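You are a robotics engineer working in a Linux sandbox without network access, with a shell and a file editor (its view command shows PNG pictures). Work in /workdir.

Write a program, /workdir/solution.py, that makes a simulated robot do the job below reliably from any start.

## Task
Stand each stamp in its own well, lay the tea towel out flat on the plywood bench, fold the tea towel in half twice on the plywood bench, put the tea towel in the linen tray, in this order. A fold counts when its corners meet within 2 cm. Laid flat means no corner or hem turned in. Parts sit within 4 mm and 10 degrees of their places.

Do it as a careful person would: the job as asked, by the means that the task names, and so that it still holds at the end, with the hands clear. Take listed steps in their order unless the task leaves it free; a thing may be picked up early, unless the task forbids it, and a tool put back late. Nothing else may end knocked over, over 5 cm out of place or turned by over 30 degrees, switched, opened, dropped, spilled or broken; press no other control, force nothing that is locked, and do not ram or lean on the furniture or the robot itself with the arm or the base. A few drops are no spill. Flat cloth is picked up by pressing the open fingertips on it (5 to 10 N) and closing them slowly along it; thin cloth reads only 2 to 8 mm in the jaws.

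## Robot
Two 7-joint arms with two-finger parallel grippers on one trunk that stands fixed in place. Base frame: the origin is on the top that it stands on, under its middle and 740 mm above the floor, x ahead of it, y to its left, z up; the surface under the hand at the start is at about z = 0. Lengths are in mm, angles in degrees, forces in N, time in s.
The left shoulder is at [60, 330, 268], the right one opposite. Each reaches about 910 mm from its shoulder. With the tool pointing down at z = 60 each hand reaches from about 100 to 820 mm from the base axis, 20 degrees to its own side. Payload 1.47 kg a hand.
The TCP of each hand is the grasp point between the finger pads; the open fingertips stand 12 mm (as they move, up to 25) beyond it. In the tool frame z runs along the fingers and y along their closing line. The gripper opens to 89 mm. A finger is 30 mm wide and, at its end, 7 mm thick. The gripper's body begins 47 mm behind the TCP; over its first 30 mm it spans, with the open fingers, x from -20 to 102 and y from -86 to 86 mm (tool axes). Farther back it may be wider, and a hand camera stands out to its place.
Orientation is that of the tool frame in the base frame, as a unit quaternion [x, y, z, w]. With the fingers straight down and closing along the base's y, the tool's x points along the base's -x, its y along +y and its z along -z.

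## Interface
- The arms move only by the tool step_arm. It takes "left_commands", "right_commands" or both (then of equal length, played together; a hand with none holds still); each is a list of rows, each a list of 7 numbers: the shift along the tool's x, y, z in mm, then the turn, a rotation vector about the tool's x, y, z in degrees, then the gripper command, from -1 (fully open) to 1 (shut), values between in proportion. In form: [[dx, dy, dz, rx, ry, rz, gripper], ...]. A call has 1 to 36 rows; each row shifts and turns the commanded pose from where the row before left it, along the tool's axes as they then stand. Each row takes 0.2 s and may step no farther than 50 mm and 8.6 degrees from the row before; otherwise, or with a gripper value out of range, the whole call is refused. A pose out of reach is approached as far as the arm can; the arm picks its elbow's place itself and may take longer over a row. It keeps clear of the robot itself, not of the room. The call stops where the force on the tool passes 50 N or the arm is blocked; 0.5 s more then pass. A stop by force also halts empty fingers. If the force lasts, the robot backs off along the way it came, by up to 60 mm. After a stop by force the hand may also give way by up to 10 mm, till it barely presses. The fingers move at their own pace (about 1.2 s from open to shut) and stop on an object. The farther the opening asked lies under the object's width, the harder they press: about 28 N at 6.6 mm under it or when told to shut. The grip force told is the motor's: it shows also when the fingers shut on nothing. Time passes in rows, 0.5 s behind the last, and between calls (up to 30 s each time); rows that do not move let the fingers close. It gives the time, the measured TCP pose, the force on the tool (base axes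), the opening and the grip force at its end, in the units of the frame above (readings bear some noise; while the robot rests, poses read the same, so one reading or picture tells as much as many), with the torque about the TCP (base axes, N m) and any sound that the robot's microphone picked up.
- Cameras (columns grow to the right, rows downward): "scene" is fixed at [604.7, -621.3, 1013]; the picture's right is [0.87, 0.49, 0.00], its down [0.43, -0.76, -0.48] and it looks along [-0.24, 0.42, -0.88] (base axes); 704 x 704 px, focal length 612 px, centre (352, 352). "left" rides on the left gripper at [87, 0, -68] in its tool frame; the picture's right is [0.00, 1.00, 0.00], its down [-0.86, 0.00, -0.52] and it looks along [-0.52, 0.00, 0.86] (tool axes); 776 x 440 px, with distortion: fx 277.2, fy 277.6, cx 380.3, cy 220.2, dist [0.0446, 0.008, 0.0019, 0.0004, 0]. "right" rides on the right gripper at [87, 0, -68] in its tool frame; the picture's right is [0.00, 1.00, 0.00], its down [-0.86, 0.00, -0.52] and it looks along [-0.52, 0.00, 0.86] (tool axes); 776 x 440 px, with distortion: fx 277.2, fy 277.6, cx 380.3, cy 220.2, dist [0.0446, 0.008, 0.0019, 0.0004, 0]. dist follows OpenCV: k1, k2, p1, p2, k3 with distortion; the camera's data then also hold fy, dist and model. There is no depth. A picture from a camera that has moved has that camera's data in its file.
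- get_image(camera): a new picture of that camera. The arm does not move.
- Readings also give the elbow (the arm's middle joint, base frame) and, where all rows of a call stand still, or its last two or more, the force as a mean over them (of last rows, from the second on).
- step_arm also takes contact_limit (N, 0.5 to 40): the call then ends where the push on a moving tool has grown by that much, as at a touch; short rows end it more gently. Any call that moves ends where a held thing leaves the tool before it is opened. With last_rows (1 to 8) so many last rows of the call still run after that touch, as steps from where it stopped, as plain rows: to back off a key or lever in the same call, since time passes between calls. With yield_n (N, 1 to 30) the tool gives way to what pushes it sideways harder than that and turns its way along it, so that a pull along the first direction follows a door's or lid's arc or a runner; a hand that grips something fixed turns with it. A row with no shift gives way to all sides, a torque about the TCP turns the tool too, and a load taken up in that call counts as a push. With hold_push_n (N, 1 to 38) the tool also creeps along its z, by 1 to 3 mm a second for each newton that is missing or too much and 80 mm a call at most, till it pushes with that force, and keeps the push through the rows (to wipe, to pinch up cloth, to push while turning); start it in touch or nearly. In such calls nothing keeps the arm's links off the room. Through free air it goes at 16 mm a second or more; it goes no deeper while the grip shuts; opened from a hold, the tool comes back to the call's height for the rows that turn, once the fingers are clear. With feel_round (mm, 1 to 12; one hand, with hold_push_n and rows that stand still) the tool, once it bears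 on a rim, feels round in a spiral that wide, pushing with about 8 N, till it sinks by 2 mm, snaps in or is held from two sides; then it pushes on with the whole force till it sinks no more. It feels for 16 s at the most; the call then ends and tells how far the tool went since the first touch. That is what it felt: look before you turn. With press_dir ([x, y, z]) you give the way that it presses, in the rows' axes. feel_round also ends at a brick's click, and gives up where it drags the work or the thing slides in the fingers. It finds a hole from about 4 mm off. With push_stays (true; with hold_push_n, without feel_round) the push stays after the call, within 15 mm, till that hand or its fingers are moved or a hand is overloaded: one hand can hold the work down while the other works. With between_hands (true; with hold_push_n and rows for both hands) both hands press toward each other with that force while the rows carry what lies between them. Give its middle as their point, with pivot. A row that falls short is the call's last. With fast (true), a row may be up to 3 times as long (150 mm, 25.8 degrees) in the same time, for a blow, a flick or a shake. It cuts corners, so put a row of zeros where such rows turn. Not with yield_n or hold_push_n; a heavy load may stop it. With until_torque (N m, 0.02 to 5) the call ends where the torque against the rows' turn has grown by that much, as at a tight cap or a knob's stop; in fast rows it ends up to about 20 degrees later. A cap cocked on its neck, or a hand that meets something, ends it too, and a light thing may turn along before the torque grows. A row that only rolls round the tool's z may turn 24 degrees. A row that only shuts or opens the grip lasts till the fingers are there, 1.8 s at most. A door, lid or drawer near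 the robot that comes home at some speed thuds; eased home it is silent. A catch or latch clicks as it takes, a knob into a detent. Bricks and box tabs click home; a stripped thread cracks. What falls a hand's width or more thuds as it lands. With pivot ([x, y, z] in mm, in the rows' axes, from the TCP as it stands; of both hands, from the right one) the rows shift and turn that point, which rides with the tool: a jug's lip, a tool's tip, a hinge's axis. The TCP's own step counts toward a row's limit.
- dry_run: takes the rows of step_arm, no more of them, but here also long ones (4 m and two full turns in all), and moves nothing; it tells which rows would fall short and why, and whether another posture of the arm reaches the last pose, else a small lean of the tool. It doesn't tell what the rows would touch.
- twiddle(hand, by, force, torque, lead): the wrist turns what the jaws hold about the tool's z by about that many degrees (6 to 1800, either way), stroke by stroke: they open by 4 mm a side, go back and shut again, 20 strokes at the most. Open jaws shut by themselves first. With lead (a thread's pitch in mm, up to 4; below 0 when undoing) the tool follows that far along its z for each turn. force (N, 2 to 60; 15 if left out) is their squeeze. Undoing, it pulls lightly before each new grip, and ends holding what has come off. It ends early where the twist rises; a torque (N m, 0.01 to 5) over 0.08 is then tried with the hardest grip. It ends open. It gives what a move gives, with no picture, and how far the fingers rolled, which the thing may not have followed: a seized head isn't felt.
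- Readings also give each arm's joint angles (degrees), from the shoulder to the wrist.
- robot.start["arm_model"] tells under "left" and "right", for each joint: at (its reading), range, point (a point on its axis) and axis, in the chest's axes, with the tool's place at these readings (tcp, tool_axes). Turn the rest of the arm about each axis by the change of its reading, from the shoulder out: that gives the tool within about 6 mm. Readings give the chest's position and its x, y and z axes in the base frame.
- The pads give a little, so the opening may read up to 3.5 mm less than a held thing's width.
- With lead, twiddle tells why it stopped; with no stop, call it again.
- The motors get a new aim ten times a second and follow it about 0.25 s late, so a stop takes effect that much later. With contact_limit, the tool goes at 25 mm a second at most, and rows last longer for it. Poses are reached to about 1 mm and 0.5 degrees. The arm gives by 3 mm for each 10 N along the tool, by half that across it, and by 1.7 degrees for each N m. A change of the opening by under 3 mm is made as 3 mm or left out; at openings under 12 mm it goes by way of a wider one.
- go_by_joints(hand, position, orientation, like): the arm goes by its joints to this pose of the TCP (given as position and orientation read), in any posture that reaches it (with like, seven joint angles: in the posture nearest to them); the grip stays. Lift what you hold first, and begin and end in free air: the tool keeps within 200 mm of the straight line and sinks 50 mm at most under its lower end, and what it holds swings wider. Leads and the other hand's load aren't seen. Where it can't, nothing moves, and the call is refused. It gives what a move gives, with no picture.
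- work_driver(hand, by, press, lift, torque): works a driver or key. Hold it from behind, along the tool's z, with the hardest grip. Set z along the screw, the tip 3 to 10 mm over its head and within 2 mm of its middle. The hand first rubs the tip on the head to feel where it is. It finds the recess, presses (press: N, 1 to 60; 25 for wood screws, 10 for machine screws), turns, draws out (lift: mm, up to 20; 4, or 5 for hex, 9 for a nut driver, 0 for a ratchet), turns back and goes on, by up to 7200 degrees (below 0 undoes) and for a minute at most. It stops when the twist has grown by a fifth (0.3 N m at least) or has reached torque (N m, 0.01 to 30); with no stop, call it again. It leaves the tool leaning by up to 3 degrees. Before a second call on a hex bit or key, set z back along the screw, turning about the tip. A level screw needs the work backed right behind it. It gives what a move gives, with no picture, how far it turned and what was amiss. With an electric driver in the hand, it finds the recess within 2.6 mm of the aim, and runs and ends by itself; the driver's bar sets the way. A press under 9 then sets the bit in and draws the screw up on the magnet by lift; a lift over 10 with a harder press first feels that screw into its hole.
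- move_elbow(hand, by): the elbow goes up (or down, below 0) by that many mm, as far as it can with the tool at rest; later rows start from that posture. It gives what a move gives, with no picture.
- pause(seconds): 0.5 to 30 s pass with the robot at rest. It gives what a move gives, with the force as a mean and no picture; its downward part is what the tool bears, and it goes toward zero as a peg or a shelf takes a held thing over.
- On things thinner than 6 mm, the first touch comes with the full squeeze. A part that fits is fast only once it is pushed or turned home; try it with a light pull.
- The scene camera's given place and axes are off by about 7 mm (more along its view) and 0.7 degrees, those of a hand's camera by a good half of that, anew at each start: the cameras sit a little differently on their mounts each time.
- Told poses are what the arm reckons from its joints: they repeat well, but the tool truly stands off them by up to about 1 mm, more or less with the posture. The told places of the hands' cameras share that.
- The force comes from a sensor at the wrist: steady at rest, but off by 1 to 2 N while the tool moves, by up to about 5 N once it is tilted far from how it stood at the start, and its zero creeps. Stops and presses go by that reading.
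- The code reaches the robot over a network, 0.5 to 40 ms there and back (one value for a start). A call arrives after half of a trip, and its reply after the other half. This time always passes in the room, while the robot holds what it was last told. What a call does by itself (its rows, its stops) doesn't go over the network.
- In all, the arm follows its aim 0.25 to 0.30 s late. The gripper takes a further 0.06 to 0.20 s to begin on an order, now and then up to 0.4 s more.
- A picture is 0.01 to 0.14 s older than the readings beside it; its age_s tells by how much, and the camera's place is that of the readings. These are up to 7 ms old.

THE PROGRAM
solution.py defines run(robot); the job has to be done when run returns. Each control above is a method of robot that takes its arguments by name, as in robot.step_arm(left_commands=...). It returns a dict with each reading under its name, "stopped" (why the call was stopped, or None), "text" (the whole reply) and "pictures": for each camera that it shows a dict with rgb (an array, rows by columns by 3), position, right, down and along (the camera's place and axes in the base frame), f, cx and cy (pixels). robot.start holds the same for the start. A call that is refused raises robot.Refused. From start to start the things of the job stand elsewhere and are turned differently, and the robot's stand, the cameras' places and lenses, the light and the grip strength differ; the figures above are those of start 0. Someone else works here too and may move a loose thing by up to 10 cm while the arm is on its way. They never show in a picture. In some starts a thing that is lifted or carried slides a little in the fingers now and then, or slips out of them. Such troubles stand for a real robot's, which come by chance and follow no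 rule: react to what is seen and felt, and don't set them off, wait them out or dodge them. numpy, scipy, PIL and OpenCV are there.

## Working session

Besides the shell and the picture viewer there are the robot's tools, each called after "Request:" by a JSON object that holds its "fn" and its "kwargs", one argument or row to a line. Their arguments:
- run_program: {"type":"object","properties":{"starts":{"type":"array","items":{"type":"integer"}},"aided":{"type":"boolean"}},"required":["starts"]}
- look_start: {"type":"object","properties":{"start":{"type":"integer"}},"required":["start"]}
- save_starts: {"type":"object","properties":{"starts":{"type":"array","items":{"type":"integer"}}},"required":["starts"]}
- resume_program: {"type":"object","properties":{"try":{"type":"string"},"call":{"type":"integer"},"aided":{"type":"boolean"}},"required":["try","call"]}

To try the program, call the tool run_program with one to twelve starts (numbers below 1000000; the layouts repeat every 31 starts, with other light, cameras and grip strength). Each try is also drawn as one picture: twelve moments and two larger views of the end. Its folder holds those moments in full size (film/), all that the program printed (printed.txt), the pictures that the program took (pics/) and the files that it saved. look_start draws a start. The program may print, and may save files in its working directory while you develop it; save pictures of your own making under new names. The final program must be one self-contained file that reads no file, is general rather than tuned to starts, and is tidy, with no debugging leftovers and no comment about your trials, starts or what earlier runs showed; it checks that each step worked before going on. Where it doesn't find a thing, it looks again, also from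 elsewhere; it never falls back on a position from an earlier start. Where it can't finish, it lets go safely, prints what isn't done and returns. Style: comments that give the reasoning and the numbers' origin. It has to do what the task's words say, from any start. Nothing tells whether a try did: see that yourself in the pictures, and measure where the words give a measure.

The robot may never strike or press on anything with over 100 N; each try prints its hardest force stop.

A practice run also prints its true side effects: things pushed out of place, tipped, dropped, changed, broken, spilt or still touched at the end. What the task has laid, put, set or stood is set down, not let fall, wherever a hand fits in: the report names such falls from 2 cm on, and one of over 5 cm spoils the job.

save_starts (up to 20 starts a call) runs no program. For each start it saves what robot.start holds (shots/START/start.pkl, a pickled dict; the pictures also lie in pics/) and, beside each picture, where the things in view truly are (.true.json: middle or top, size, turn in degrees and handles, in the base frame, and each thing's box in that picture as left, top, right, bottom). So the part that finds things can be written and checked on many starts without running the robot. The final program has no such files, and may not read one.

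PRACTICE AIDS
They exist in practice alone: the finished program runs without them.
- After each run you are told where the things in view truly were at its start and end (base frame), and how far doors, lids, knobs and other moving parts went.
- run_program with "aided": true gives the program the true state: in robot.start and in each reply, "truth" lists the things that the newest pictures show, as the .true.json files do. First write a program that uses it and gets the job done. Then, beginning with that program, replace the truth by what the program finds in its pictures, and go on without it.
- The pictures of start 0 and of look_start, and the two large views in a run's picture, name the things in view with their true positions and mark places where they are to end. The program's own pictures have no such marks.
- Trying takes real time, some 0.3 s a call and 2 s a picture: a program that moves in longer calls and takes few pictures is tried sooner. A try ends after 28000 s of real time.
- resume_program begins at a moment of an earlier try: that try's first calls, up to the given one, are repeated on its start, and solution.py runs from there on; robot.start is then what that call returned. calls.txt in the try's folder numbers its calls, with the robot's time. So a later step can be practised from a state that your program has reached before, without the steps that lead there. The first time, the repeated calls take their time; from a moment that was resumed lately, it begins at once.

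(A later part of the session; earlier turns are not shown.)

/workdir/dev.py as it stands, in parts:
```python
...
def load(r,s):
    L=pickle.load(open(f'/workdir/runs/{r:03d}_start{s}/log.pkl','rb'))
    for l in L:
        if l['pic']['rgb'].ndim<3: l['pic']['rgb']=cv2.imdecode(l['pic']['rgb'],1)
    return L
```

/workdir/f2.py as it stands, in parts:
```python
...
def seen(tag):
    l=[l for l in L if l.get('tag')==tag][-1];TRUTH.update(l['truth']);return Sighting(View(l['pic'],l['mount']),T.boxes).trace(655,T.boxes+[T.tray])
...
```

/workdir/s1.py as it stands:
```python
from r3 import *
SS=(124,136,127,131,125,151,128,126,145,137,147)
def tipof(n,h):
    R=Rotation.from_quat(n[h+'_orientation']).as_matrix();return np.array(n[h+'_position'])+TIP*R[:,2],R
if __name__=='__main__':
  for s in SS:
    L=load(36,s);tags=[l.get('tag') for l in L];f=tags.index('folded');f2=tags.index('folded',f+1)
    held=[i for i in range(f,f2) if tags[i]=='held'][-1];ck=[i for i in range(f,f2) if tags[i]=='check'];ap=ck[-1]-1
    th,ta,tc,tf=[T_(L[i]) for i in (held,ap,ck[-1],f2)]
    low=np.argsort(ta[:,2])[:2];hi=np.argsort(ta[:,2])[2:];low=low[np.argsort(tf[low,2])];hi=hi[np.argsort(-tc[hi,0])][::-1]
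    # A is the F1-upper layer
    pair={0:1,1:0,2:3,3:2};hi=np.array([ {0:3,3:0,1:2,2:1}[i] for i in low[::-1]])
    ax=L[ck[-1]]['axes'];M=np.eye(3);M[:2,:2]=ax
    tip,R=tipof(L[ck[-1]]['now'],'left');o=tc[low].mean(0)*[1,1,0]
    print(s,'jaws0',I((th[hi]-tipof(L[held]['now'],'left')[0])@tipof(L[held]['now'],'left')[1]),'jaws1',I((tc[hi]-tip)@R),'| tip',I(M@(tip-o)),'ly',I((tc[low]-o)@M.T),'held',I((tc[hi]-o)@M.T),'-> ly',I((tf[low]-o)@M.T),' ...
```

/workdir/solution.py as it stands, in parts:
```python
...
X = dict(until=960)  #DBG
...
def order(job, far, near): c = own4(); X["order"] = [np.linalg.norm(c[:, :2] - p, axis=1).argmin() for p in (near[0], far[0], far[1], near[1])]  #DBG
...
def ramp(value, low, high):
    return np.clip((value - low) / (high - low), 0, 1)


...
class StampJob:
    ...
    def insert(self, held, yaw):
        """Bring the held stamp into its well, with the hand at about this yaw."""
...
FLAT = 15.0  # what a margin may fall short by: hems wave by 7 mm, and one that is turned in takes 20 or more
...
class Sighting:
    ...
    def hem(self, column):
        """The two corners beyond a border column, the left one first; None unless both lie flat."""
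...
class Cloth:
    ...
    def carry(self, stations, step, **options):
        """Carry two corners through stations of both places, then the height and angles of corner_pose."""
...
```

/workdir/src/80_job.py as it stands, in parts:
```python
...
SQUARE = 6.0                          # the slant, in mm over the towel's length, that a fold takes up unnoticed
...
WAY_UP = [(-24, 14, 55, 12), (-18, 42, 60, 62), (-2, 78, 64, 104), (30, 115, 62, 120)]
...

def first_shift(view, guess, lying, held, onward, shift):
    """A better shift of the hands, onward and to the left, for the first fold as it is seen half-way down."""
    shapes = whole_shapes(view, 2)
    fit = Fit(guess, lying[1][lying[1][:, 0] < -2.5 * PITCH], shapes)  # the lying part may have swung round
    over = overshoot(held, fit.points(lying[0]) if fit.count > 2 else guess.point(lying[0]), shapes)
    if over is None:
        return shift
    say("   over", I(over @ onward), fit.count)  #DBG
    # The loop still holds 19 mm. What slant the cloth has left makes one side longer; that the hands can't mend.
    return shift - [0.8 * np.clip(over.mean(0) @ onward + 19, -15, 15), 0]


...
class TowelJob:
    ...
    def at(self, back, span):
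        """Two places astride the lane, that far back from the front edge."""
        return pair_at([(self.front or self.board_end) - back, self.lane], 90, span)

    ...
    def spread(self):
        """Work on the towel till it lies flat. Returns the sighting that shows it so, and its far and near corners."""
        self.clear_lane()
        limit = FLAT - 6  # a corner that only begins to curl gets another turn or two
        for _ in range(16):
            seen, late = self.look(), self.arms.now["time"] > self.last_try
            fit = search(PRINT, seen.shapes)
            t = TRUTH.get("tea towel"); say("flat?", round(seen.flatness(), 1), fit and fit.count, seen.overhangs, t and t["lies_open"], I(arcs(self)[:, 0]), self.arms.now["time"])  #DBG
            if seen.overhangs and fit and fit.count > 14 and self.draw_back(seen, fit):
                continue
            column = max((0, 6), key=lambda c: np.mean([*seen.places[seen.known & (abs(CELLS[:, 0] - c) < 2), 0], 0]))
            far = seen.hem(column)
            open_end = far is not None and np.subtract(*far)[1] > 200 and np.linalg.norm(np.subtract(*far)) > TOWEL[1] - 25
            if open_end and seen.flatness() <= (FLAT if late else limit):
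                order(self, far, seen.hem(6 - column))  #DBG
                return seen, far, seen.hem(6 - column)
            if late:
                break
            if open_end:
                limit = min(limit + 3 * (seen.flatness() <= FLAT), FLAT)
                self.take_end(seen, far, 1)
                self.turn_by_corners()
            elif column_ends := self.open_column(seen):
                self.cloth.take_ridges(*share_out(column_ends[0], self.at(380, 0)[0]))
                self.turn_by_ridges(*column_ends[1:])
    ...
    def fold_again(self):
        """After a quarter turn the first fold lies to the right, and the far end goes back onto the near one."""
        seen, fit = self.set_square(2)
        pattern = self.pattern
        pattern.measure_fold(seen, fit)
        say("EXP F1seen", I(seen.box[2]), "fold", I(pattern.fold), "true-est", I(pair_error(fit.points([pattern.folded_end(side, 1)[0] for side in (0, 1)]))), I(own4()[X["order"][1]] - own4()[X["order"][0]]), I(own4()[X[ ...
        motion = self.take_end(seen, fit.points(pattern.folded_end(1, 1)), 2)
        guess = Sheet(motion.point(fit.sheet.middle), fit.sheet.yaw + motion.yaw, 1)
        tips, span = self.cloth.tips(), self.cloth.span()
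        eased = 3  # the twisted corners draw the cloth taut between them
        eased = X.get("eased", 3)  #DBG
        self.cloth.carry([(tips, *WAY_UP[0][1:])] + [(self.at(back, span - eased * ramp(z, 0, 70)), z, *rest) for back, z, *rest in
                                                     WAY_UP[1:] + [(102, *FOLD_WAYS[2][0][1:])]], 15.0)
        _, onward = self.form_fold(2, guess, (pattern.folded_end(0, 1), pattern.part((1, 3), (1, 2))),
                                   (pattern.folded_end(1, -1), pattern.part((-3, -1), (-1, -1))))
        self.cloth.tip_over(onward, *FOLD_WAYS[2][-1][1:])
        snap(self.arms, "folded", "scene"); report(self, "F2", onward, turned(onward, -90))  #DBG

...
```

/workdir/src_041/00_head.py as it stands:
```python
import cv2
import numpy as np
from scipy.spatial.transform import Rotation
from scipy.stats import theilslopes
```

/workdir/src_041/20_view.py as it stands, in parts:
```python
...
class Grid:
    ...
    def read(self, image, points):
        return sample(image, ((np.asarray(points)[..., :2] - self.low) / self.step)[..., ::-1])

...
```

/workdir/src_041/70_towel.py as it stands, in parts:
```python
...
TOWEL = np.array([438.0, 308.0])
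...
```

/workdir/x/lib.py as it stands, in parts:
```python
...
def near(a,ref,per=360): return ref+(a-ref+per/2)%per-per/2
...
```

```bash
cd /workdir; sed -n 236,298p src/80_job.py; for s in 63 94 67 98 62 66 80 111 84 119 115 88; do echo "== $s"; grep -E "slant|over \[|F1 |F1seen|F2 |EXP lay|EXP hold" runs/041_start$s/printed.txt | cut -c1-200; done
```

```text
        shifts = np.where(tucked < 13, np.maximum(tucked + 26, 8), np.clip(tucked - 40, 0, 8))
        c = own4()[:, :2]; say("EXP tucked", I(tucked), I(shifts), "true", I([(c[np.linalg.norm(c - e - 30 * inward, axis=1).argmin()] - e) @ inward for e in ends]))  #DBG
        return ends + np.outer(shifts, inward) + np.outer([8, -8], along), TOWEL[0] / 2 + from_middle - shifts.mean() + 4, inward

    def tug(self, seen):
        """Open the pleats that cover one end of the best column, by drawing the corner opposite it further away."""
        places, shown = seen.places.reshape(7, 5, 2), seen.shares.reshape(7, 5) > 0.5
        smooth = shown[:, 1:] & shown[:, :-1] & (np.abs(np.linalg.norm(np.diff(places, axis=1), axis=-1) - PITCH) < 8)
        column = np.argmax(smooth.sum(1) + [0, 0.9, 0, -1, 0, 0.9, 0] - 9 * (shown.sum(1) < 2))
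        self.tugs += 1
        if shown[column].sum() < 2:
            raise Undone("too little of the tea towel's print shows")
        along = unit(np.subtract(*places[column, shown[column]][[-1, 0]]))
        # How far the two outer rows go on from there without a gap.
        onward = shown[column:] if column < 4 else shown[column::-1]
        first, last = np.cumprod(onward[:, [0, 4]], axis=0).sum(0)
        covered = (1 if last <= first else -1) * (-1) ** ((self.tugs - 1) // 2)
        places = seen.shapes[(seen.shapes[:, 3] > 0.3) & (box_distance(seen.shapes[:, :2], seen.box) < 10), :2]
        middle = places.mean(0)
        away = square_to(along, middle - seen.places[5 * column + np.flatnonzero(shown[column])].mean(0))
        place, pull = places[(places @ (away + covered * along)).argmax()], 130 * away
        if middle[0] > self.front - 130:  # a towel that doesn't open follows the tugs, and must not go over the edge
            place, pull = places[places[:, 0].argmin()], np.array([-140, self.lane - middle[1]])
        say("EXP tug", I(place - own4()[2, :2]), I(pull), column, smooth.sum(1), first, last)  #DBG
        end = np.clip(place + pull, [150, self.lane - 170], [self.front - 40, self.board_side - 25])
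        hand = LEFT if place[1] > -150 else RIGHT
        yaw = nearest(bearing(pull) + 90, easy_yaw(hand, place), 180)
        self.cloth.take_ridges({hand: place}, {hand: yaw})
        self.arms.go({hand: [tip_pose(hand, at_height(place + (end - place) * gone, z), yaw, 0)
                             for gone, z in ((0, 30), (0.3, 80), (0.8, 70), (1, 14))]}, 20.0)
        self.cloth.drop_ridges()

    def draw_back(self, seen, fit):
        """Pull a smooth towel that sticks out over the front edge back onto the bench, by its near part."""
        places = fit.places[(fit.places[:, 0] > 225) & (fit.places[:, 0] < max(fit.places[:, 0].min() + 85, 300))]
        if len(places) < 2 or np.ptp(places[:, 1]) < 200:
            return False
        by = np.clip(fit.points(rectangle(*TOWEL))[:, 0].max() - self.front + 22, 18, 80)
        note("EXP draw back", round(by))  #DBG
        self.cloth.slide({LEFT: places[places[:, 1].argmax()], RIGHT: places[places[:, 1].argmin()]},
                         -180, 50.0, 1, [[-by, 0, 0, 0]], seen.shapes)
        return True

    def square_up(self, seen, far, near):
        """Woven cloth keeps a slant that it was once pulled into, and then no fold brings its corners together.
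        Drawing out the shorter diagonal takes the slant away. Returns a new sighting, and the far corners."""
        short = None
        for _ in range(2):
            diagonals = np.array([(far[0], near[1]), (near[0], far[1])])
            lengths = np.linalg.norm(diagonals[:, 0] - diagonals[:, 1], axis=1)
            short = lengths.argmin() if short is None else short
            slant = (lengths[1 - short] - lengths[short]) * np.linalg.norm(TOWEL) / (2 * TOWEL[1])
            c = own4(); d = lambda i, j: np.linalg.norm(c[i] - c[j]); say("EXP slant %.1f true %.1f" % (slant, (d(0, 2) - d(1, 3)) * 0.87), I([d(0, 1), d(2, 3), d(0, 3), d(1, 2)]), I(near_true(self, np.vstack([far, near])) - np.vstack([far, near])), self.arms.now["time"])  #DBG
            if slant < SQUARE or self.squared:
                break
            ends = diagonals[short]
            way = unit(ends[0] - ends[1])
            # The pads stand just inside the corners, or as far in as the hand needs to keep clear of the robot.
            points = {hand: end - SIDE[hand] * way * max(40, (165 - end[0]) / abs(way[0])) for hand, end in zip(SIDE, ends)}
            # The wrists give by 7 mm. Part of the rest only makes wrinkles, which come out again.
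            self.cloth.slide(points, None, 20.0, 1, [[0, 0, 0, 9 + 0.8 * min(slant, 28)]], seen.shapes, 7)
            seen = self.look()
            far, near = self.pattern.measure(seen)
== 63
EXP hang slant 28.7
EXP slant 32.6 true 27.6 [439,436,308,306] [[-7,-2],[-2,1],[-1,0],[-1,2]] 210.9
EXP slant -2.1 true -5.6 [427,432,311,306] [[-6,-1],[-2,2],[-1,1],[-2,2]] 236.5
EXP hang slant 12.7
   over [-7,-29] 5
EXP lay [0,6] better [-1,6] 296.0
EXP F1 left [4,4,2] right [1,5,1]
EXP F1seen [327,218] fold [0,1] true-est [[4,0],[-3,0]] [-4,4,2] [-5,0,1]
   over [[-11,9],[-11,10]] slid 12.4
EXP lay [0,1] better [10,0] 399.9
   over [[3,7],[4,8]] slid 10.0
EXP lay [10,0] better [9,0] 408.2
EXP F2 D [-5,-5,-2] A [1,-7,1] B [1,-8,3] MAX 8
== 94
EXP hang slant 28.7
EXP slant 25.0 true 25.2 [440,437,306,308] [[-3,-1],[-1,0],[1,-2],[0,0]] 212.1
EXP slant -5.4 true -4.9 [428,433,309,307] [[-2,-2],[-1,0],[1,-2],[0,-1]] 238.6
EXP hang slant 12.7
   over [-10,-26] 5
EXP lay [0,6] better [0,6] 297.8
EXP F1 left [6,3,1] right [-1,4,2]
EXP F1seen [329,219] fold [-1,1] true-est [[4,1],[0,0]] [-4,5,2] [-4,-1,2]
   over [[0,10],[0,10]] slid 13.0
EXP lay [0,1] better [2,0] 398.9
EXP F2 D [-4,-6,-2] A [-8,3,2] B [-9,3,3] MAX 11
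== 67
EXP hang slant 17.6
EXP slant 20.6 true 21.1 [436,436,307,304] [[0,2],[-1,1],[1,1],[0,4]] 240.8
EXP slant -2.4 true -3.5 [431,436,310,308] [[-1,2],[-2,1],[0,2],[1,3]] 266.7
EXP hang slant 8.6
   over [-23,-30] 5
EXP lay [0,6] better [6,6] 329.0
   over [-13,-21] 5
EXP lay [6,6] better [4,6] 336.6
EXP F1 left [6,5,4] right [3,7,1]
EXP F1seen [329,220] fold [-2,0] true-est [[3,5],[0,-1]] [-6,6,5] [-8,1,1]
   over [[-4,17],[-4,18]] slid 12.2
EXP lay [0,1] better [5,0] 437.6
   over [[1,16],[1,17]] slid 11.8
EXP lay [5,0] better [6,0] 446.1
EXP F2 D [-6,-6,-1] A [-11,2,8] B [-9,-1,8] MAX 13
== 98
EXP hang slant 22.7
EXP slant 18.7 true 19.3 [437,436,303,304] [[0,1],[1,0],[2,-2],[1,1]] 260.4
EXP slant -3.2 true -3.4 [432,437,308,307] [[0,1],[0,0],[0,1],[1,1]] 285.0
EXP hang slant 7.2
   over [-23,-25] 5
EXP lay [0,6] better [4,6] 345.5
   over [-17,-21] 5
EXP lay [4,6] better [4,6] 353.2
EXP F1 left [6,3,6] right [0,4,2]
EXP F1seen [330,219] fold [0,1] true-est [[2,2],[2,0]] [-4,5,6] [-5,0,1]
   over [[9,14],[9,14]] slid 11.0
EXP lay [0,1] better [-6,0] 455.8
   over [[1,12],[3,12]] slid 7.0
EXP lay [-6,0] better [-7,0] 464.4
== 62
EXP hang slant 20.7
EXP slant 20.6 true 22.5 [438,436,309,304] [[-5,-1],[-2,0],[0,-1],[-1,1]] 207.3
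EXP slant -1.0 true -1.8 [433,435,314,306] [[-4,0],[-2,-1],[0,-2],[-2,0]] 233.9
EXP hang slant 9.7
   over [-31,2] 5
EXP lay [0,6] better [-4,6] 292.5
   over [-30,-1] 5
EXP lay [-4,6] better [-6,6] 300.2
EXP F1 left [-2,6,2] right [13,3,2]
EXP F1seen [338,219] fold [3,-3] true-est [[6,-1],[0,-2]] [-6,-3,2] [-6,12,0]
   over [[5,3],[4,3]] slid -5.7
EXP lay [0,1] better [-9,3] 401.0
   over [[-8,9],[-10,9]] slid -2.3
EXP lay [-9,3] better [-7,4] 409.7
EXP F2 D [0,4,-3] A [7,3,2] B [-5,-9,3] MAX 17
== 66
EXP hang slant 20.3
EXP slant 23.9 true 23.7 [439,438,309,304] [[0,1],[-2,3],[1,2],[-1,5]] 253.5
EXP slant -5.0 true -3.6 [430,435,312,304] [[-1,0],[-1,3],[-1,2],[0,3]] 279.1
EXP hang slant 7.2
   over [-35,-2] 5
EXP lay [0,6] better [-1,6] 335.5
EXP F1 left [-12,11,1] right [6,6,0]
EXP F1seen [335,221] fold [9,-3] true-est [[10,2],[3,1]] [-9,-14,2] [-8,6,0]
   over [[26,8],[26,8]] slid 0.2
EXP lay [0,1] better [-12,1] 434.0
   over [[13,9],[13,9]] slid -0.2
EXP lay [-12,1] better [-24,1] 442.2
   over [[1,9],[1,9]] slid 1.0
EXP lay [-24,1] better [-26,1] 450.3
EXP F2 D [-7,14,-2] A [-29,25,11] B [-10,14,1] MAX 39
== 80
EXP hang slant 22.8
EXP slant 24.6 true 23.4 [438,435,310,306] [[1,0],[0,0],[4,-1],[2,2]] 214.4
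EXP slant -6.0 true -6.4 [426,433,312,306] [[1,0],[2,1],[4,0],[2,1]] 244.2
EXP hang slant 5.3
   over [-39,-2] 5
EXP lay [0,6] better [1,6] 309.0
EXP F1 left [-10,11,1] right [5,7,1]
EXP F1seen [334,218] fold [9,-2] true-est [[10,0],[5,-2]] [-9,-13,1] [-10,7,0]
   over [[7,7],[7,7]] slid -1.0
EXP lay [0,1] better [-9,1] 408.2
   over [[-4,7],[-4,7]] slid -1.8
EXP lay [-9,1] better [-9,2] 416.5
EXP F2 D [-3,12,-1] A [12,12,4] B [-7,10,8] MAX 19
== 111
EXP hang slant 27.4
EXP slant 27.7 true 26.0 [439,434,307,306] [[-1,-1],[-3,-1],[-1,-2],[-2,1]] 202.3
EXP slant -5.4 true -3.9 [427,434,311,307] [[-3,-2],[-3,-2],[0,-1],[-1,2]] 231.6
EXP hang slant 7.6
   over [-30,2] 5
EXP lay [0,6] better [-4,6] 291.0
   over [-31,-1] 5
EXP lay [-4,6] better [-6,6] 299.6
EXP F1 left [-9,5,3] right [6,2,0]
EXP F1seen [326,223] fold [9,1] true-est [[6,-4],[1,-2]] [-4,-11,2] [-4,5,0]
   over [[19,9],[17,9]] slid 1.0
EXP lay [0,1] better [-12,1] 397.3
   over [[7,9],[5,9]] slid -2.2
EXP lay [-12,1] better [-22,1] 405.5
   over [[-3,10],[-5,10]] slid -1.9
EXP lay [-22,1] better [-24,2] 413.8
EXP F2 D [1,12,-2] A [12,9,5] B [-5,8,4] MAX 17
== 84
EXP hang slant 22.4
EXP slant 24.0 true 24.5 [439,437,307,307] [[0,-4],[-1,-2],[0,-3],[-1,0]] 203.7
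EXP slant -5.7 true -5.7 [425,434,312,304] [[-3,-2],[-2,-1],[0,-2],[-2,1]] 229.9
EXP hang slant 6.0
   over [-33,-2] 5
EXP lay [0,6] better [-1,6] 289.9
EXP F1 left [-10,12,2] right [11,8,0]
EXP F1seen [335,220] fold [8,-2] true-est [[6,-4],[3,-3]] [-11,-11,2] [-11,11,0]
   over [[27,4],[27,4]] slid -3.3
EXP lay [0,1] better [-12,2] 390.9
   over [[14,5],[13,5]] slid -4.3
EXP lay [-12,2] better [-24,4] 399.4
   over [[1,7],[1,7]] slid -4.0
EXP lay [-24,4] better [-26,4] 407.9
EXP F2 D [-3,11,-3] A [-69,2,4] B [-85,-9,7] MAX 85
== 119
EXP hang slant 26.7
EXP slant 23.5 true 26.4 [439,438,308,306] [[-2,-2],[0,1],[-1,-2],[1,1]] 212.3
EXP slant -5.0 true -2.7 [429,435,312,305] [[-4,-1],[-1,1],[-2,-1],[-2,1]] 240.6
EXP hang slant 7.3
   over [-31,3] 5
EXP lay [0,6] better [-4,6] 300.2
   over [-34,-1] 5
EXP lay [-4,6] better [-5,6] 308.0
EXP F1 left [-7,6,1] right [11,4,0]
EXP F1seen [332,220] fold [6,-2] true-est [[5,-1],[0,-2]] [-5,-8,1] [-7,10,0]
   over [[5,10],[5,10]] slid 0.0
EXP lay [0,1] better [-7,1] 411.7
   over [[-3,11],[-3,11]] slid 1.0
EXP lay [-7,1] better [-7,1] 420.1
EXP F2 D [0,8,-2] A [-3,24,1] B [-15,12,4] MAX 24
== 115
EXP hang slant 24.7
EXP slant 25.5 true 24.3 [439,434,310,304] [[-1,-2],[1,1],[4,-2],[0,2]] 209.1
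EXP slant -2.3 true -5.5 [427,432,313,305] [[-1,0],[-1,1],[4,-3],[0,2]] 234.9
EXP hang slant 5.3
   over [-35,2] 5
EXP lay [0,6] better [-2,6] 295.0
EXP hang slant -24.4
== 88
EXP hang slant 25.6
EXP slant 26.6 true 24.9 [438,435,311,306] [[-1,-2],[-2,0],[1,-2],[-2,1]] 204.4
EXP slant -0.7 true -5.0 [429,434,315,304] [[-1,-1],[-2,-1],[4,-2],[-1,0]] 233.3
EXP hang slant 7.3
   over [-36,0] 5
EXP lay [0,6] better [-1,6] 291.6
EXP hang slant -18.8
```

```bash
cd /workdir; sed -n 1,400p src/75_cloth.py | grep -n -A32 -E "def take_corners|def tip_over|def carry|def reach_out" | cut -c1-190; grep -n -A22 "def measure_fold" src/70_towel.py; grep -n -A12 "def folded_end" src/70_towel.py
```

```text
180:    def reach_out(self, corners):
181-        """Hands above and outside two corners. From there the cameras look back at the towel."""
182-        self.arms.go({hand: [changed(self.arms.pose(hand), z=max(self.arms.pose(hand)[2], 130)),
183-                             tip_pose(hand, at_height(corner + [-50, 70 * SIDE[hand]], 130.0), -180, 75, [0, 25 * SIDE[hand]])]
184-                      for hand, corner in zip(SIDE, corners)}, 30.0)
185-
186:    def take_corners(self, front, sides, bite):
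187-        """The open jaws go down beside two corners that stick out over the bench's edge, then in round them.
188-        The lower finger, from 46 mm down, scoops up a corner that droops; the upper one shuts on it."""
189-        def through(x, *stations):
190-            return {hand: [opened(corner_pose(hand, [x, y + SIDE[hand] * out], z, 55), opening)
191-                           for out, z, opening in stations] for hand, y in zip(SIDE, sides)}
192-
193-        for x in front + JAWS_OUT + np.array([0, 5]):
194-            self.arms.go(through(x, (20, 45, 75)), 30.0)
195-            if not self.arms.move(through(x, (20, -46, 75)), 12.0, contact_limit=6):
196-                break
197-            say("EXP met", x, self.arms.now["stopped"], self.tips(), self.arms.tip(LEFT)[2])  #DBG
198-        else:
199-            raise Trouble("a hand met the bench on its way to a corner")
200-        self.arms.go(through(x, (-bite, -46, 75)), 8.0)
201-        self.arms.move(through(x, (-bite, -12, 45), (-bite, -2, 22), (-bite, 0, 12), (-bite, 0, 0)), 4.0)
202-        self.arms.grip({hand: 0.0 for hand in SIDE})
203-        self.by_corners = True
204-        snap(self.arms, "held", "scene"); jaws(self.arms)  #DBG
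205-        self.check_hold(SIDE)
206-
207:    def carry(self, stations, step, **options):
208-        """Carry two corners through stations of both places, then the height and angles of corner_pose."""
209-        rows = np.array([[*np.ravel(places), *rest, 0, 0, 0][:9] for places, *rest in stations], float)
210-        rows = np.vstack([rows[:1]] + [np.linspace(a, b, int(np.abs(b - a)[5:].sum() / 20) + 2)[1:]
211-                                       for a, b in zip(rows, rows[1:])])
212-        for hand in SIDE:
213-            self.arms.raise_elbow(hand)
214-        ended = self.arms.move({hand: [corner_pose(hand, row[2 * i:2 * i + 2], *row[4:]) for row in rows]
215-                                for i, hand in enumerate(SIDE)}, step, **options)
216-        if ended and not options:
217-            raise Trouble(ended)
218-        self.check_hold(SIDE)
219-
220-    def drop_corners(self, opening):
221-        """Let go of a lying hem. Only the upper fingers lift."""
222-        self.arms.step({hand: [opened(changed(self.arms.pose(hand), opening=3), opening)] * 4 for hand in SIDE})
223-        self.draw_off()
224-
225:    def tip_over(self, onward, z, lean, roll):
226-        """Let go of an upright hem, which could fall either way. Its 40 mm flap is to fall onward, so the fingers
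227-        behind it stay while the others part from it, and then sweep it over, a little further in."""
228-        tips = self.tips()
229-        inward = unit(tips[::-1] - tips)
230-        stations = [(tips + ahead * onward + within * inward, z + up, lean, roll - eased, opening)
231-                    for ahead, within, up, eased, opening in ((5, 0, 1, 0, 14), (11, 2, 2, 1, 27), (17, 4, 3, 2, 38), (19, 6, 3, 3, 38),
232-                                                              (36, 6, 1, 6, 38), (46, 6, -4, 7, 38), (52, 6, -7, 8, 38))]
233-        self.arms.move({hand: [changed(corner_pose(hand, places[i], *angles), opening=opening)
234-                               for places, *angles, opening in stations] for i, hand in enumerate(SIDE)}, 7.5)
235-        snap(self.arms, "taut", "left")  #DBG
236-        self.draw_off()
237-
238-    def draw_off(self):
239-        """The open hands leave along their own length, so that nothing is dragged."""
240-        self.by_corners = False
241-        self.arms.move({hand: [changed(self.arms.pose(hand), back=44)] for hand in SIDE}, 6.0)
242-        for hand in SIDE:
243-            self.arms.raise_elbow(hand)
244-        ahead = np.clip(370 - self.tips()[:, 0].min(), 0, 80)  # room for the elbows
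245-        self.arms.move({hand: [self.arms.pose(hand) + [ahead, 0, 70, 0, 0, 0, 0]] for hand in SIDE}, 20.0)
246-
247-    # ---- after a mishap
248-
249-    def give_up_hold(self, place):
250-        """Lower what is still held onto the bench round a place, open, and rise. A towel that hangs by one
251-        corner is 100 mm longer, so it first goes higher, to clear the front edge."""
252-        hands = list(SIDE) if self.by_corners else list(self.yaws)
253-        tips = np.array([self.arms.tip(hand) for hand in hands])
254-        if place is not None and any(self.arms.width(hand) > 1 for hand in hands) and tips[:, 2].max() > 55:
255-            top, ends = tips[:, 2].max(), tips[:, :2] - tips[:, :2].mean(0) + place
256-            top = min(top + 100, 530) if top > 250 else top
257-            for places, z in ((tips[:, :2], top), (ends + [130, 0], top), (ends + [60, 0], top / 2), (ends, 35)):
213:    def measure_fold(self, seen, fit):
214-        """Where the first fold runs, at the left and at the right. The outline is read between the rows of
215-        shapes, which would notch it."""
216-        inward = -heading(fit.sheet.yaw)
217-        reaches = [[seen.reach(point, inward, 8.0) for point in fit.points([[40, side * 85], [40, side * 141]])]
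218-                   for side in (1, -1)]
219-        self.fold = np.clip(40 - np.mean(reaches, 1), -12, 12) - FOLD_LOOP
220-
221-    def folded_end(self, side, layer):
222-        """The left (0) or right (1) end of the once folded towel, on its upper (1) or its lower (-1) layer:
223-        the point midway between its two corners, which may differ, and the end of the fold."""
224-        far, near, fold = self.far[side], self.near[side], self.fold[side]
225-        return np.array([[fold + layer * (far - near)[0] / 2, (far if layer > 0 else near)[1]],
226-                         [fold + layer * FOLD_LOOP, (far + near)[1] / 2]])
227-
228-
229-class Sighting:
230-    """What one picture shows of the towel, outside some boxes that hold other things."""
231-
232-    def __init__(self, view, boxes, layers=1):
233-        self.image = BENCH_MAP.draw(view, view.rgb, layers * LAYER)
234-        self.hidden = ~view.shows(at_height(BENCH_MAP.xy, 0.0))
235-        shapes = find_shapes(self.image)
221:    def folded_end(self, side, layer):
222-        """The left (0) or right (1) end of the once folded towel, on its upper (1) or its lower (-1) layer:
223-        the point midway between its two corners, which may differ, and the end of the fold."""
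224-        far, near, fold = self.far[side], self.near[side], self.fold[side]
225-        return np.array([[fold + layer * (far - near)[0] / 2, (far if layer > 0 else near)[1]],
226-                         [fold + layer * FOLD_LOOP, (far + near)[1] / 2]])
227-
228-
229-class Sighting:
230-    """What one picture shows of the towel, outside some boxes that hold other things."""
231-
232-    def __init__(self, view, boxes, layers=1):
233-        self.image = BENCH_MAP.draw(view, view.rgb, layers * LAYER)
```

```bash
cd /workdir; grep -n -A8 "^def order" src/05_debug.py; for s in 63 94 67 98 62 66 80 111 84 119 115 88; do echo "== $s $(grep -c '^flat' runs/041_start$s/printed.txt) $(grep '^flat' runs/041_start$s/printed.txt | awk '{printf "%s@%s ", $2, $NF}')"; awk '/TRUTH S/{l=$0} /EXP slant/{print l; exit}' runs/041_start$s/notes.txt | cut -c1-200; done; grep -n -A16 "^class Pattern" src/70_towel.py; grep -n -A14 "def measure(" src/70_towel.py
```

```text
45:def order(job, far, near): c = own4(); X["order"] = [np.linalg.norm(c[:, :2] - p, axis=1).argmin() for p in (near[0], far[0], far[1], near[1])]  #DBG
46-def jaws(arms):  #DBG
47-    for h in (LEFT, RIGHT): j = (own4() - arms.tip(h)) @ tool_axes(arms.pose(h)); note("EXP jaws", h[0], arms.width(h), I(j[np.linalg.norm(j, axis=1) < 70]))  #DBG
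48-def report(job, tag, u, v):  #DBG
49-    c = (arcs(job) if tag == "F1" else own4())[X["order"]]; c = np.column_stack([c[:, :2] @ np.array([u, v]).T, c[:, 2]])  #DBG
50-    if tag == "F1": say("EXP F1 left", I(c[1] - c[0]), "right", I(c[2] - c[3]))  #DBG
51-    else: say("EXP", tag, "D", I(c[0] - c[1]), "A", I(c[2] - c[1]), "B", I(c[3] - c[1]), "MAX", gaps() and max(gaps()))  #DBG
52-def pair_error(points):  #DBG
53-    c = own4()[:, :2]; return [c[np.argsort(np.linalg.norm(c - p, axis=1))[:2]].mean(0) - p for p in points]  #DBG
== 63 4 inf@51.5 inf@105.3 30.5@178.1 6.0@210.9 
  TRUTH S (1.0, 9.0, [[636, 175, 9], [198, 150, 1], [197, -156, 1], [632, -133, 1]])
== 94 4 inf@52.5 inf@105.4 32.3@178.8 6.7@212.1 
  TRUTH S (1.0, 8.0, [[639, 168, 5], [199, 163, 1], [187, -145, 1], [624, -138, 1]])
== 67 5 inf@52.7 inf@78.5 inf@133.7 61.8@208.5 5.5@240.8 
  TRUTH S (1.0, 13.0, [[584, 115, 7], [148, 101, 1], [142, -203, 1], [578, -192, 1]])
== 98 5 inf@55.0 inf@83.6 inf@140.1 64.0@224.1 5.3@260.4 
  TRUTH S (1.0, 13.0, [[585, 109, 8], [148, 111, 1], [134, -193, 1], [570, -194, 1]])
== 62 4 inf@56.9 inf@104.0 67.9@178.5 6.5@207.3 
  TRUTH S (1.0, 5.0, [[586, -223, 1], [148, -208, 1], [142, 96, 3], [578, 86, 3]])
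== 66 5 inf@71.9 inf@98.9 inf@145.9 62.2@220.2 7.0@253.5 
  TRUTH S (1.0, 6.0, [[639, -233, 1], [200, -216, 1], [194, 88, 1], [632, 76, 2]])
== 80 4 inf@58.9 inf@105.1 76.9@186.1 5.7@214.4 
  TRUTH S (1.0, 5.0, [[536, -204, 1], [98, -195, 1], [88, 111, 4], [523, 106, 3]])
== 111 4 inf@53.9 inf@101.0 70.2@176.7 5.1@202.3 
  TRUTH S (1.0, 7.0, [[538, -212, 1], [99, -199, 1], [92, 107, 2], [526, 95, 2]])
== 84 4 inf@55.5 inf@101.2 61.8@176.4 5.7@203.7 
  TRUTH S (1.0, 5.0, [[638, -215, 1], [199, -209, 1], [187, 98, 3], [624, 92, 2]])
== 119 4 inf@54.7 inf@101.9 63.9@178.8 6.3@212.3 
  TRUTH S (1.0, 5.0, [[591, -222, 1], [152, -211, 2], [141, 95, 1], [579, 86, 3]])
== 115 7 inf@55.9 inf@100.8 28.6@181.8 7.6@209.1 inf@325.1 inf@404.7 inf@451.2 
  TRUTH S (1.0, 8.0, [[629, -213, 1], [192, -173, 1], [203, 131, 8], [636, 97, 3]])
== 88 8 inf@54.6 inf@101.1 62.9@173.8 5.9@204.4 inf@322.4 inf@344.8 inf@418.0 inf@463.9 
  TRUTH S (1.0, 6.0, [[588, -224, 1], [150, -213, 1], [140, 93, 4], [575, 87, 2]])
183:class Pattern:
184-    """The marks and corners of the towel as it lies flat, with x toward the far hem and y to the left.
185-    Woven cloth is never quite true: its corners lie up to 10 mm off where the shapes next to them say."""
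186-
187-    def __init__(self, seen, far, near):
188-        self.sheet = Sheet((far + near).mean(0) / 2, bearing((far - near).sum(0)), 1)
189-        self.marks = np.column_stack([np.round(self.sheet.own(seen.places) / PITCH) * PITCH, INKS])
190-        self.far, self.near = np.split(rectangle(*TOWEL)[[0, 3, 1, 2]], 2)  # the left corner comes first
191-        self.fold = np.zeros(2)
192-        self.measure(seen)
193-
194-    def part(self, columns, rows):
195-        """The marks from one column to another and from one row to another, counted from the middle."""
196-        steps = np.round(self.marks[:, :2] / PITCH)
197-        low, high = np.transpose([columns, rows])
198-        return self.marks[((steps >= low) & (steps <= high)).all(1)]
199-
200:    def measure(self, seen):
201-        """Measure the corners against the shapes next to them. Returns where the far and the near ones lie."""
202-        found = []
203-        for end, columns in ((self.far, (2, 3)), (self.near, (-3, -2))):
204-            fit = Fit(self.sheet, self.part(columns, (-2, 2)), seen.shapes)
205-            if fit.count < 6:
206-                raise Trouble("the tea towel is no longer where it was")
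207-            for corner, guess in zip(end, fit.points(end)):
208-                outline = seen.corner(guess, *turned(np.diag(np.sign(corner)), fit.sheet.yaw))
209-                corner += np.clip(turned(outline - guess, -fit.sheet.yaw), -8, 8)
210-            found.append(fit.points(end))
211-        return found
212-
213-    def measure_fold(self, seen, fit):
214-        """Where the first fold runs, at the left and at the right. The outline is read between the rows of
```

```bash
cd /workdir; python3 - <<'E'
import re
p='src/80_job.py'; s=open(p).read()
s=s.replace('''def first_shift(view,''','''def slant_of(far, near):
    """How far the far hem is offset to the left of the near one, from the two diagonals."""
    return (np.linalg.norm(far[0] - near[1]) - np.linalg.norm(far[1] - near[0])) * np.linalg.norm(TOWEL) / (2 * TOWEL[0])


def first_shift(view,''',1)
print(s.count('slant_of'))
E
sed -n 1,60p src/30_holder.py | grep -n -E "^[A-Z_]+ *=|^[A-Z_, ]+=" | cut -c1-170; grep -n -A14 "^def corner_pose" src/75_cloth.py; ls runs | grep 036 | tr '\n' ' '; ls runs/036_start$(ls runs | grep 036 | head -1 | sed 's/036_start//'); cat build.sh; grep -n -E "STAMP|KNOB|HEIGHT" src/00_head.py src/40_stamp.py | head -12 | cut -c1-170
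```

```text
1
5:NAMES = ["round", "square", "triangle", "hexagon", "oblong", "oval", "diamond", "pentagon"]
8:FEET = [ring(24, 15, 15), rectangle(26, 26), np.array([[-21.0, 0], [10.5, -18], [10.5, 18]]),
10:SYMMETRY = [15, 90, 120, 60, 180, 180, 180, 72]
11:WELLS = np.array([[x, y] for x in (-28.0, 28.0) for y in (-81.0, -27.0, 27.0, 81.0)])
13:WELL_PLAY, RIM_WIDTH = 0.8, 3.0         # a well's gap on each side of the foot; its painted rim
14:BOARD_TOP, WELL_FLOOR, HOLDER_TOP = 9.0, 17.0, 27.0
15:HOLDER_SIZE, BOARD_SIZE = (116.0, 224.0), (320.0, 250.0)
16:HOLDER_PAINT, WOOD_PAINT, BOARD_PAINT = (250, 238, 200), (180, 150, 105), (105, 150, 145)
17:BOARD_AHEAD = 70.0                      # from the holder's middle to that of the board under it
14:def corner_pose(hand, place, z, lean, roll=0.0, tilt=0.0, turn=0.0):
15-    """A shut hand that leans in from its own side, to hold a corner by its two faces. At roll 0 one finger
16-    lies above the other; at roll 90 the cloth hangs straight down from them. The tilt swings the hand's
17-    top ahead, and the turn is about the vertical."""
18-    yaw = -180 - SIDE[hand] * roll
19-    axes = (spin([0, 0, turn]) @ spin([0, tilt, 0]) @ spin([-SIDE[hand] * lean, 0, 0])
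20-            @ tool_axes(pose([0, 0, 0], yaw, 0)))
21-    return pose_of(at_height(place, z) - TIP * axes[:, 2], axes, yaw + turn, 0.0)
22-
23-
24-def opened(p, opening):
25-    """A leaning pose at another opening, with the lower fingertip still where it was."""
26-    axes = tool_axes(p)
27-    shift = [0, np.sign(axes[2, 1]) * (opening - p[6]) / 2, finger_length(p[6]) - finger_length(opening)]
28-    return changed(p + [*axes @ shift, 0, 0, 0, 0], opening=opening)
036_start124 036_start125 036_start126 036_start127 036_start128 036_start130 036_start131 036_start136 036_start137 036_start145 036_start147 036_start151 calls.txt
film
film.png
log.pkl
notes.txt
pics
printed.txt
solution.py
#!/bin/sh
# build.sh [final]
cd /workdir
if [ "$1" = final ]; then cat src/*.py | python3 -c "
import sys
out=[];dedent=None
for l in sys.stdin.read().split('\n'):
    if l.endswith('#DBG'): continue
    out.append(l)
print('\n'.join(out).rstrip())" > solution.py
else cat src/*.py > solution.py; fi
python3 -m py_compile solution.py && wc -l solution.py
src/40_stamp.py:7:RUBBER, FOOT_TOP, HANDLE_MIDDLE, STAMP_TOP = 2.0, 14.0, 37.0, 52.0
src/40_stamp.py:15:BARREL = lathe([(BARREL_RADIUS, 30), (BARREL_RADIUS, 49), (8.1, 51.1), (6, STAMP_TOP)])
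src/40_stamp.py:175:            slope = (ground - turn.point(turn.foot)[:, 2].min()) / (STAMP_TOP - RUBBER - 3)
src/40_stamp.py:232:                         (stamp.end_edge(view, BARREL, STAMP_TOP), 0.5)):
```

```bash
cd /workdir; for d in runs/036_start*; do echo "== $d"; grep -E "EXP lay|over \[" $d/printed.txt | head -3 | cut -c1-100; grep -B3 -m1 "TRUTH laid" $d/notes.txt | cut -c1-150 | grep " t "; python3 - "$d" <<'E'
import sys,pickle
L=pickle.load(open(sys.argv[1]+'/log.pkl','rb'))
print(type(L), len(L), [list(x.keys())[:12] if isinstance(x,dict) else type(x) for x in (L[-1:] if isinstance(L,list) else [L])])
E
break; done; cat t1.py | head -20
```

```text
== runs/036_start124
   over [-11,-31] 5
EXP lay [0,0] miss [-2,-5] 712.3
   over [[-7,-5],[-10,-5]] slid 0.0
     t 718.5 #366 l[568.7, 91.6, 32.2, -179.9, 0.1, 44.9] w1.6 F[-0.3, -0.2, -1.1] E[265, 307, 481] r[573.2, -210.9, 32.3, -180.0, 0.1, -44.9] w1.6 F[
<class 'list'> 91 [['cam', 'pic', 'truth', 'call', 'now', 'tag']]
from r3 import *
from s1 import tipof
r=int(sys.argv[1])
for s in map(int,sys.argv[2:]):
    L=load(r,s);tags=[l.get('tag') for l in L]
    if tags.count('folded')<2: continue
    f=tags.index('folded');f2=tags.index('folded',f+1)
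    held=[i for i in range(f,f2) if tags[i]=='held'][-1];ck=[i for i in range(f,f2) if tags[i]=='check'];ap=ck[-1]-1
    ta,tf=T_(L[ap]),T_(L[f2])
    low=np.argsort(ta[:,2])[:2];low=low[np.argsort(tf[low,2])];hi=np.array([ {0:3,3:0,1:2,2:1}[i] for i in low[::-1]])
    ax=L[ck[-1]]['axes'];M=np.eye(3);M[:2,:2]=ax
    print(s)
    for i in [held]+ck+[j for j in range(f,f2) if tags[j]=='taut']+[f2]:
        t=T_(L[i]);tip,R=tipof(L[i]['now'],'left');o=t[low].mean(0)*[1,1,0];n=L[i]['now']
        print('  ',tags[i],'jaws',I((t[hi]-tip)@R),'tip',I(M@(tip-o)),'ly',I((t[low]-o)@M.T),'held',I((t[hi]-o)@M.T),'top',L[i]['truth']['tea towel']['top_z'],'w',n['left_gripper_width'],n['right_gripper_width'],'F',I(n['left_force']),I(n['right_force']))
```

```bash
cd /workdir; python3 - <<'E'
p='src/80_job.py'; s=open(p).read()
def rep(a,b):
    global s
    assert s.count(a)==1,a
    s=s.replace(a,b)
rep('''def first_shift(view,''','''def slant_of(far, near):
    """How far the far hem stands to the left of the near one, by the difference of the diagonals."""
    return (np.linalg.norm(far[0] - near[1]) - np.linalg.norm(near[0] - far[1])) * np.linalg.norm(TOWEL) / (2 * TOWEL[1])


def first_shift(view,''')
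rep('''        short = None
        for _ in range(2):
            diagonals = np.array([(far[0], near[1]), (near[0], far[1])])
            lengths = np.linalg.norm(diagonals[:, 0] - diagonals[:, 1], axis=1)
            short = lengths.argmin() if short is None else short
            slant = (lengths[1 - short] - lengths[short]) * np.linalg.norm(TOWEL) / (2 * TOWEL[1])
''','''        sign = np.sign(slant_of(far, near))
        for _ in range(2):
            slant = sign * slant_of(far, near)
''')
rep('''            ends = diagonals[short]
''','''            ends = (near[0], far[1]) if sign > 0 else (far[0], near[1])
''')
rep('''        limit = FLAT - 6  # a corner that only begins to curl gets another turn or two
''','''        limit = FLAT - 6  # a corner that only begins to curl gets another turn or two
        spare_turns = 2
''')
rep('''                order(self, far, seen.hem(6 - column))  #DBG
                return seen, far, seen.hem(6 - column)
''','''                near = seen.hem(6 - column)
                order(self, far, near)  #DBG
                # Some 10 mm of a slant always stay. One to the left suits the way the first fold is laid aside;
                # one to the right becomes that when the towel lies on its other face.
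                if late or not spare_turns or slant_of(far, near) > -SQUARE:
                    return seen, far, near
                spare_turns -= 1
''')
rep('''        eased = 3  # the twisted corners draw the cloth taut between them
        eased = X.get("eased", 3)  #DBG
        self.cloth.carry([(tips, *WAY_UP[0][1:])] + [(self.at(back, span - eased * ramp(z, 0, 70)), z, *rest) for back, z, *rest in
''','''        # The twisted corners draw the cloth taut between them, so the hands close in by 3 mm.
        self.cloth.carry([(tips, *WAY_UP[0][1:])] + [(self.at(back, span - 3 * ramp(z, 0, 70)), z, *rest) for back, z, *rest in
''')
open(p,'w').write(s)
E
./build.sh final; grep -n -E "say\(|note\(|\bX\b|snap\(|tw\(|TRUTH|truth|remember|BIAS|\.rms|\.all *=|open\(|print\(" solution.py | cut -c1-150
python3 -m pyflakes solution.py 2>&1 | head -20
python3 - <<'E'
import ast,builtins,re,symtable
src=open('/workdir/solution.py').read()
t=symtable.symtable(src,'s','exec'); top={s.get_name() for s in t.get_symbols() if s.is_assigned() or s.is_imported() or s.is_namespace()}
def walk(t):
    for s in t.get_symbols():
        if s.is_global() and s.is_referenced() and s.get_name() not in top and not hasattr(builtins,s.get_name()): print('UNDEF',t.get_name(),s.get_name())
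        if t.get_type()=='function' and s.is_local() and not s.is_referenced() and s.get_name()!='_' and not s.is_parameter() and not any(s.get_name() in [x.get_name() for x in c.get_symbols()] for c in t.get_children()): print('unused local',t.get_name(),s.get_name())
    for c in t.get_children(): walk(c)
walk(t)
for n in ast.walk(ast.parse(src)):
    if isinstance(n,(ast.FunctionDef,ast.ClassDef)) and len(re.findall(r'\b'+n.name+r'\b',src))<2: print('unused',n.name)
for n in top:
    if len(re.findall(r'\b'+n+r'\b',src))<2: print('unused top',n)
E
grep -n -A14 "def flatness" solution.py; grep -n -A10 "def hem(" solution.py
```

```text
2373 solution.py
231:    def snap(self, points, directions, reach, width=0.0):
369:    return local, view.snap(holder.top(local), at_height(turned(directions, holder.yaw), 0.0),
380:        edges = view.snap(holder.top(border), at_height(turned(along, holder.yaw), 0.0),
416:    calibrate.rms = float(np.sqrt(np.mean(residuals(x) ** 2)))
569:            edges.append((points, view.snap(now.point(points), directions @ now.axes.T,
636:    measure_stamp.all = results
2373:    print("Not done: " + "; ".join(left_over) if left_over else "Done.")
python3.13: No module named pyflakes
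UNDEF top self
UNDEF top local
unused local between start
unused local unwind refusal
unused local look tip
unused local look side
unused local handle_candidates z
unused local survey ahead
unused local survey left
unused local survey height
unused local check_wells views
unused local finger_room box
unused local run trouble
unused local search apart
unused local search along
unused local measure_fold inward
unused local flatness places
unused local way_up x
unused local way_up y
unused local through y
unused local carry i
unused local tip_over inward
unused local tip_over stations
unused local tip_over i
unused local draw_off ahead
unused local give_up_hold z
unused local hang top
unused local turn_by_ridges span
unused local turn_by_ridges turn
unused local turn_by_ridges way
unused local tug end
unused local square_up way
unused local fold_once ends
unused local fold_once onward
unused local fold_again span
unused top TEAL
unused top PINK
unused top RED
unused top PURPLE
unused top BLUE
1571:    def flatness(self):
1572-        """The worst fault of a towel that should lie flat, in mm: of a margin, or of the print's spacing."""
1573-        if self.shares.min() < 0.6:
1574-            return np.inf
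1575-        places = self.places.reshape(7, 5, 2)
1576-        steps = np.concatenate([np.linalg.norm(np.diff(places, axis=axis), axis=-1).ravel() for axis in (0, 1)])
1577-        return max(PITCH - steps.min(),
1578-                   *[self.lack(*cell) for cell in CELLS if cell[0] in (0, 6) or cell[1] in (0, 4)])
1579-
1580-
1581-TRAY_SIZE, TRAY_RIM, TRAY_FLOOR = (285.0, 215.0), 25.0, 4.0
1582-
1583-
1584-def spot_tray(view, around, span):
1585-    """The tray's box within `span` mm of a place, and how clearly it shows: white within its rim,
1540:    def hem(self, column):
1541-        """The two corners beyond a border column, the left one first; None unless both lie flat."""
1542-        if max(self.lack(column, row) for row in (0, 4)) > FLAT:
1543-            return None
1544-        corners = []
1545-        for row in (0, 4):
1546-            sheet, signs = self.patch(column, row), np.sign(SPOTS[5 * column + row])
1547-            u, v = (sheet.point(signs * axis) - sheet.middle for axis in np.eye(2))
1548-            corners.append(self.corner(sheet.point(signs * TOWEL / 2), u, v))
1549-        return np.array(sorted(corners, key=lambda corner: -corner[1]))
1550-
```

```bash
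cd /workdir; sed -i 's/^\(    calibrate.rms = .*\)$/\1  #DBG/; s/^\(    measure_stamp.all = results\)$/\1  #DBG/' src/30_holder.py src/40_stamp.py; ./build.sh final; rm -rf src_042; cp -r src src_042; cp solution.py final_042.py; sed -n 410,418p solution.py; grep -n -B3 -A3 "results" solution.py | sed -n 1,40p | cut -c1-140; grep -n "TEAL" solution.py; python3 - <<'E'
import sys; sys.path.insert(0,'/workdir')
import numpy as np, solution as S
print(S.slant_of(np.array([[636,175],[632,-133.]]),np.array([[198,150],[197,-156.]])), S.slant_of(np.array([[578,86],[586,-223.]]),np.array([[142,96],[148,-208.]])))
E
```

```text
2371 solution.py
        return np.concatenate(parts)

    for _ in range(5):
        lines = [rim_lines(refine_holder(holder, view), view, 2.0) for holder, view in zip(holders, views)]
        x = solve(residuals, x, 2)
        holders = [Holder(x[:3])] * len(views)
    return x[3:], holders[0]


622-    upright = [one for one in tries if one[1].tilt < 1][:2]
623-    tilted = [one for one in tries if one[1].tilt > 1]
624-    opposite = [one for one in tilted if one[1].axis @ tilted[0][1].axis < 0][:1]
625:    results = []
626-    for _, stamp, ground in upright + tilted[:3] + opposite:
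627-        spread = STANDING if stamp.tilt < 1 else ANY_POSE
628-        stamp = fit_stamp(stamp, views, (1.5, 1.5), spread * [1, 1, 0.1, 0.3, 0.3, 0.3], foot=False)
--
631-        stamp.ground = ground
632-        # A model that is free to tilt always fits a little better, so standing gets a start.
633-        stamp.fit = stamp.score(views) + 0.06 * (spread is STANDING)
634:        results.append(stamp)
635:    return max(results, key=lambda s: s.fit, default=None)
636-
637-
638-def fit_held(stamp, view, tool):
117:RED, BLUE, GREEN, YELLOW, ORANGE, PURPLE, PINK, TEAL = range(8)
27.54183730372902 -22.43984858557782
```

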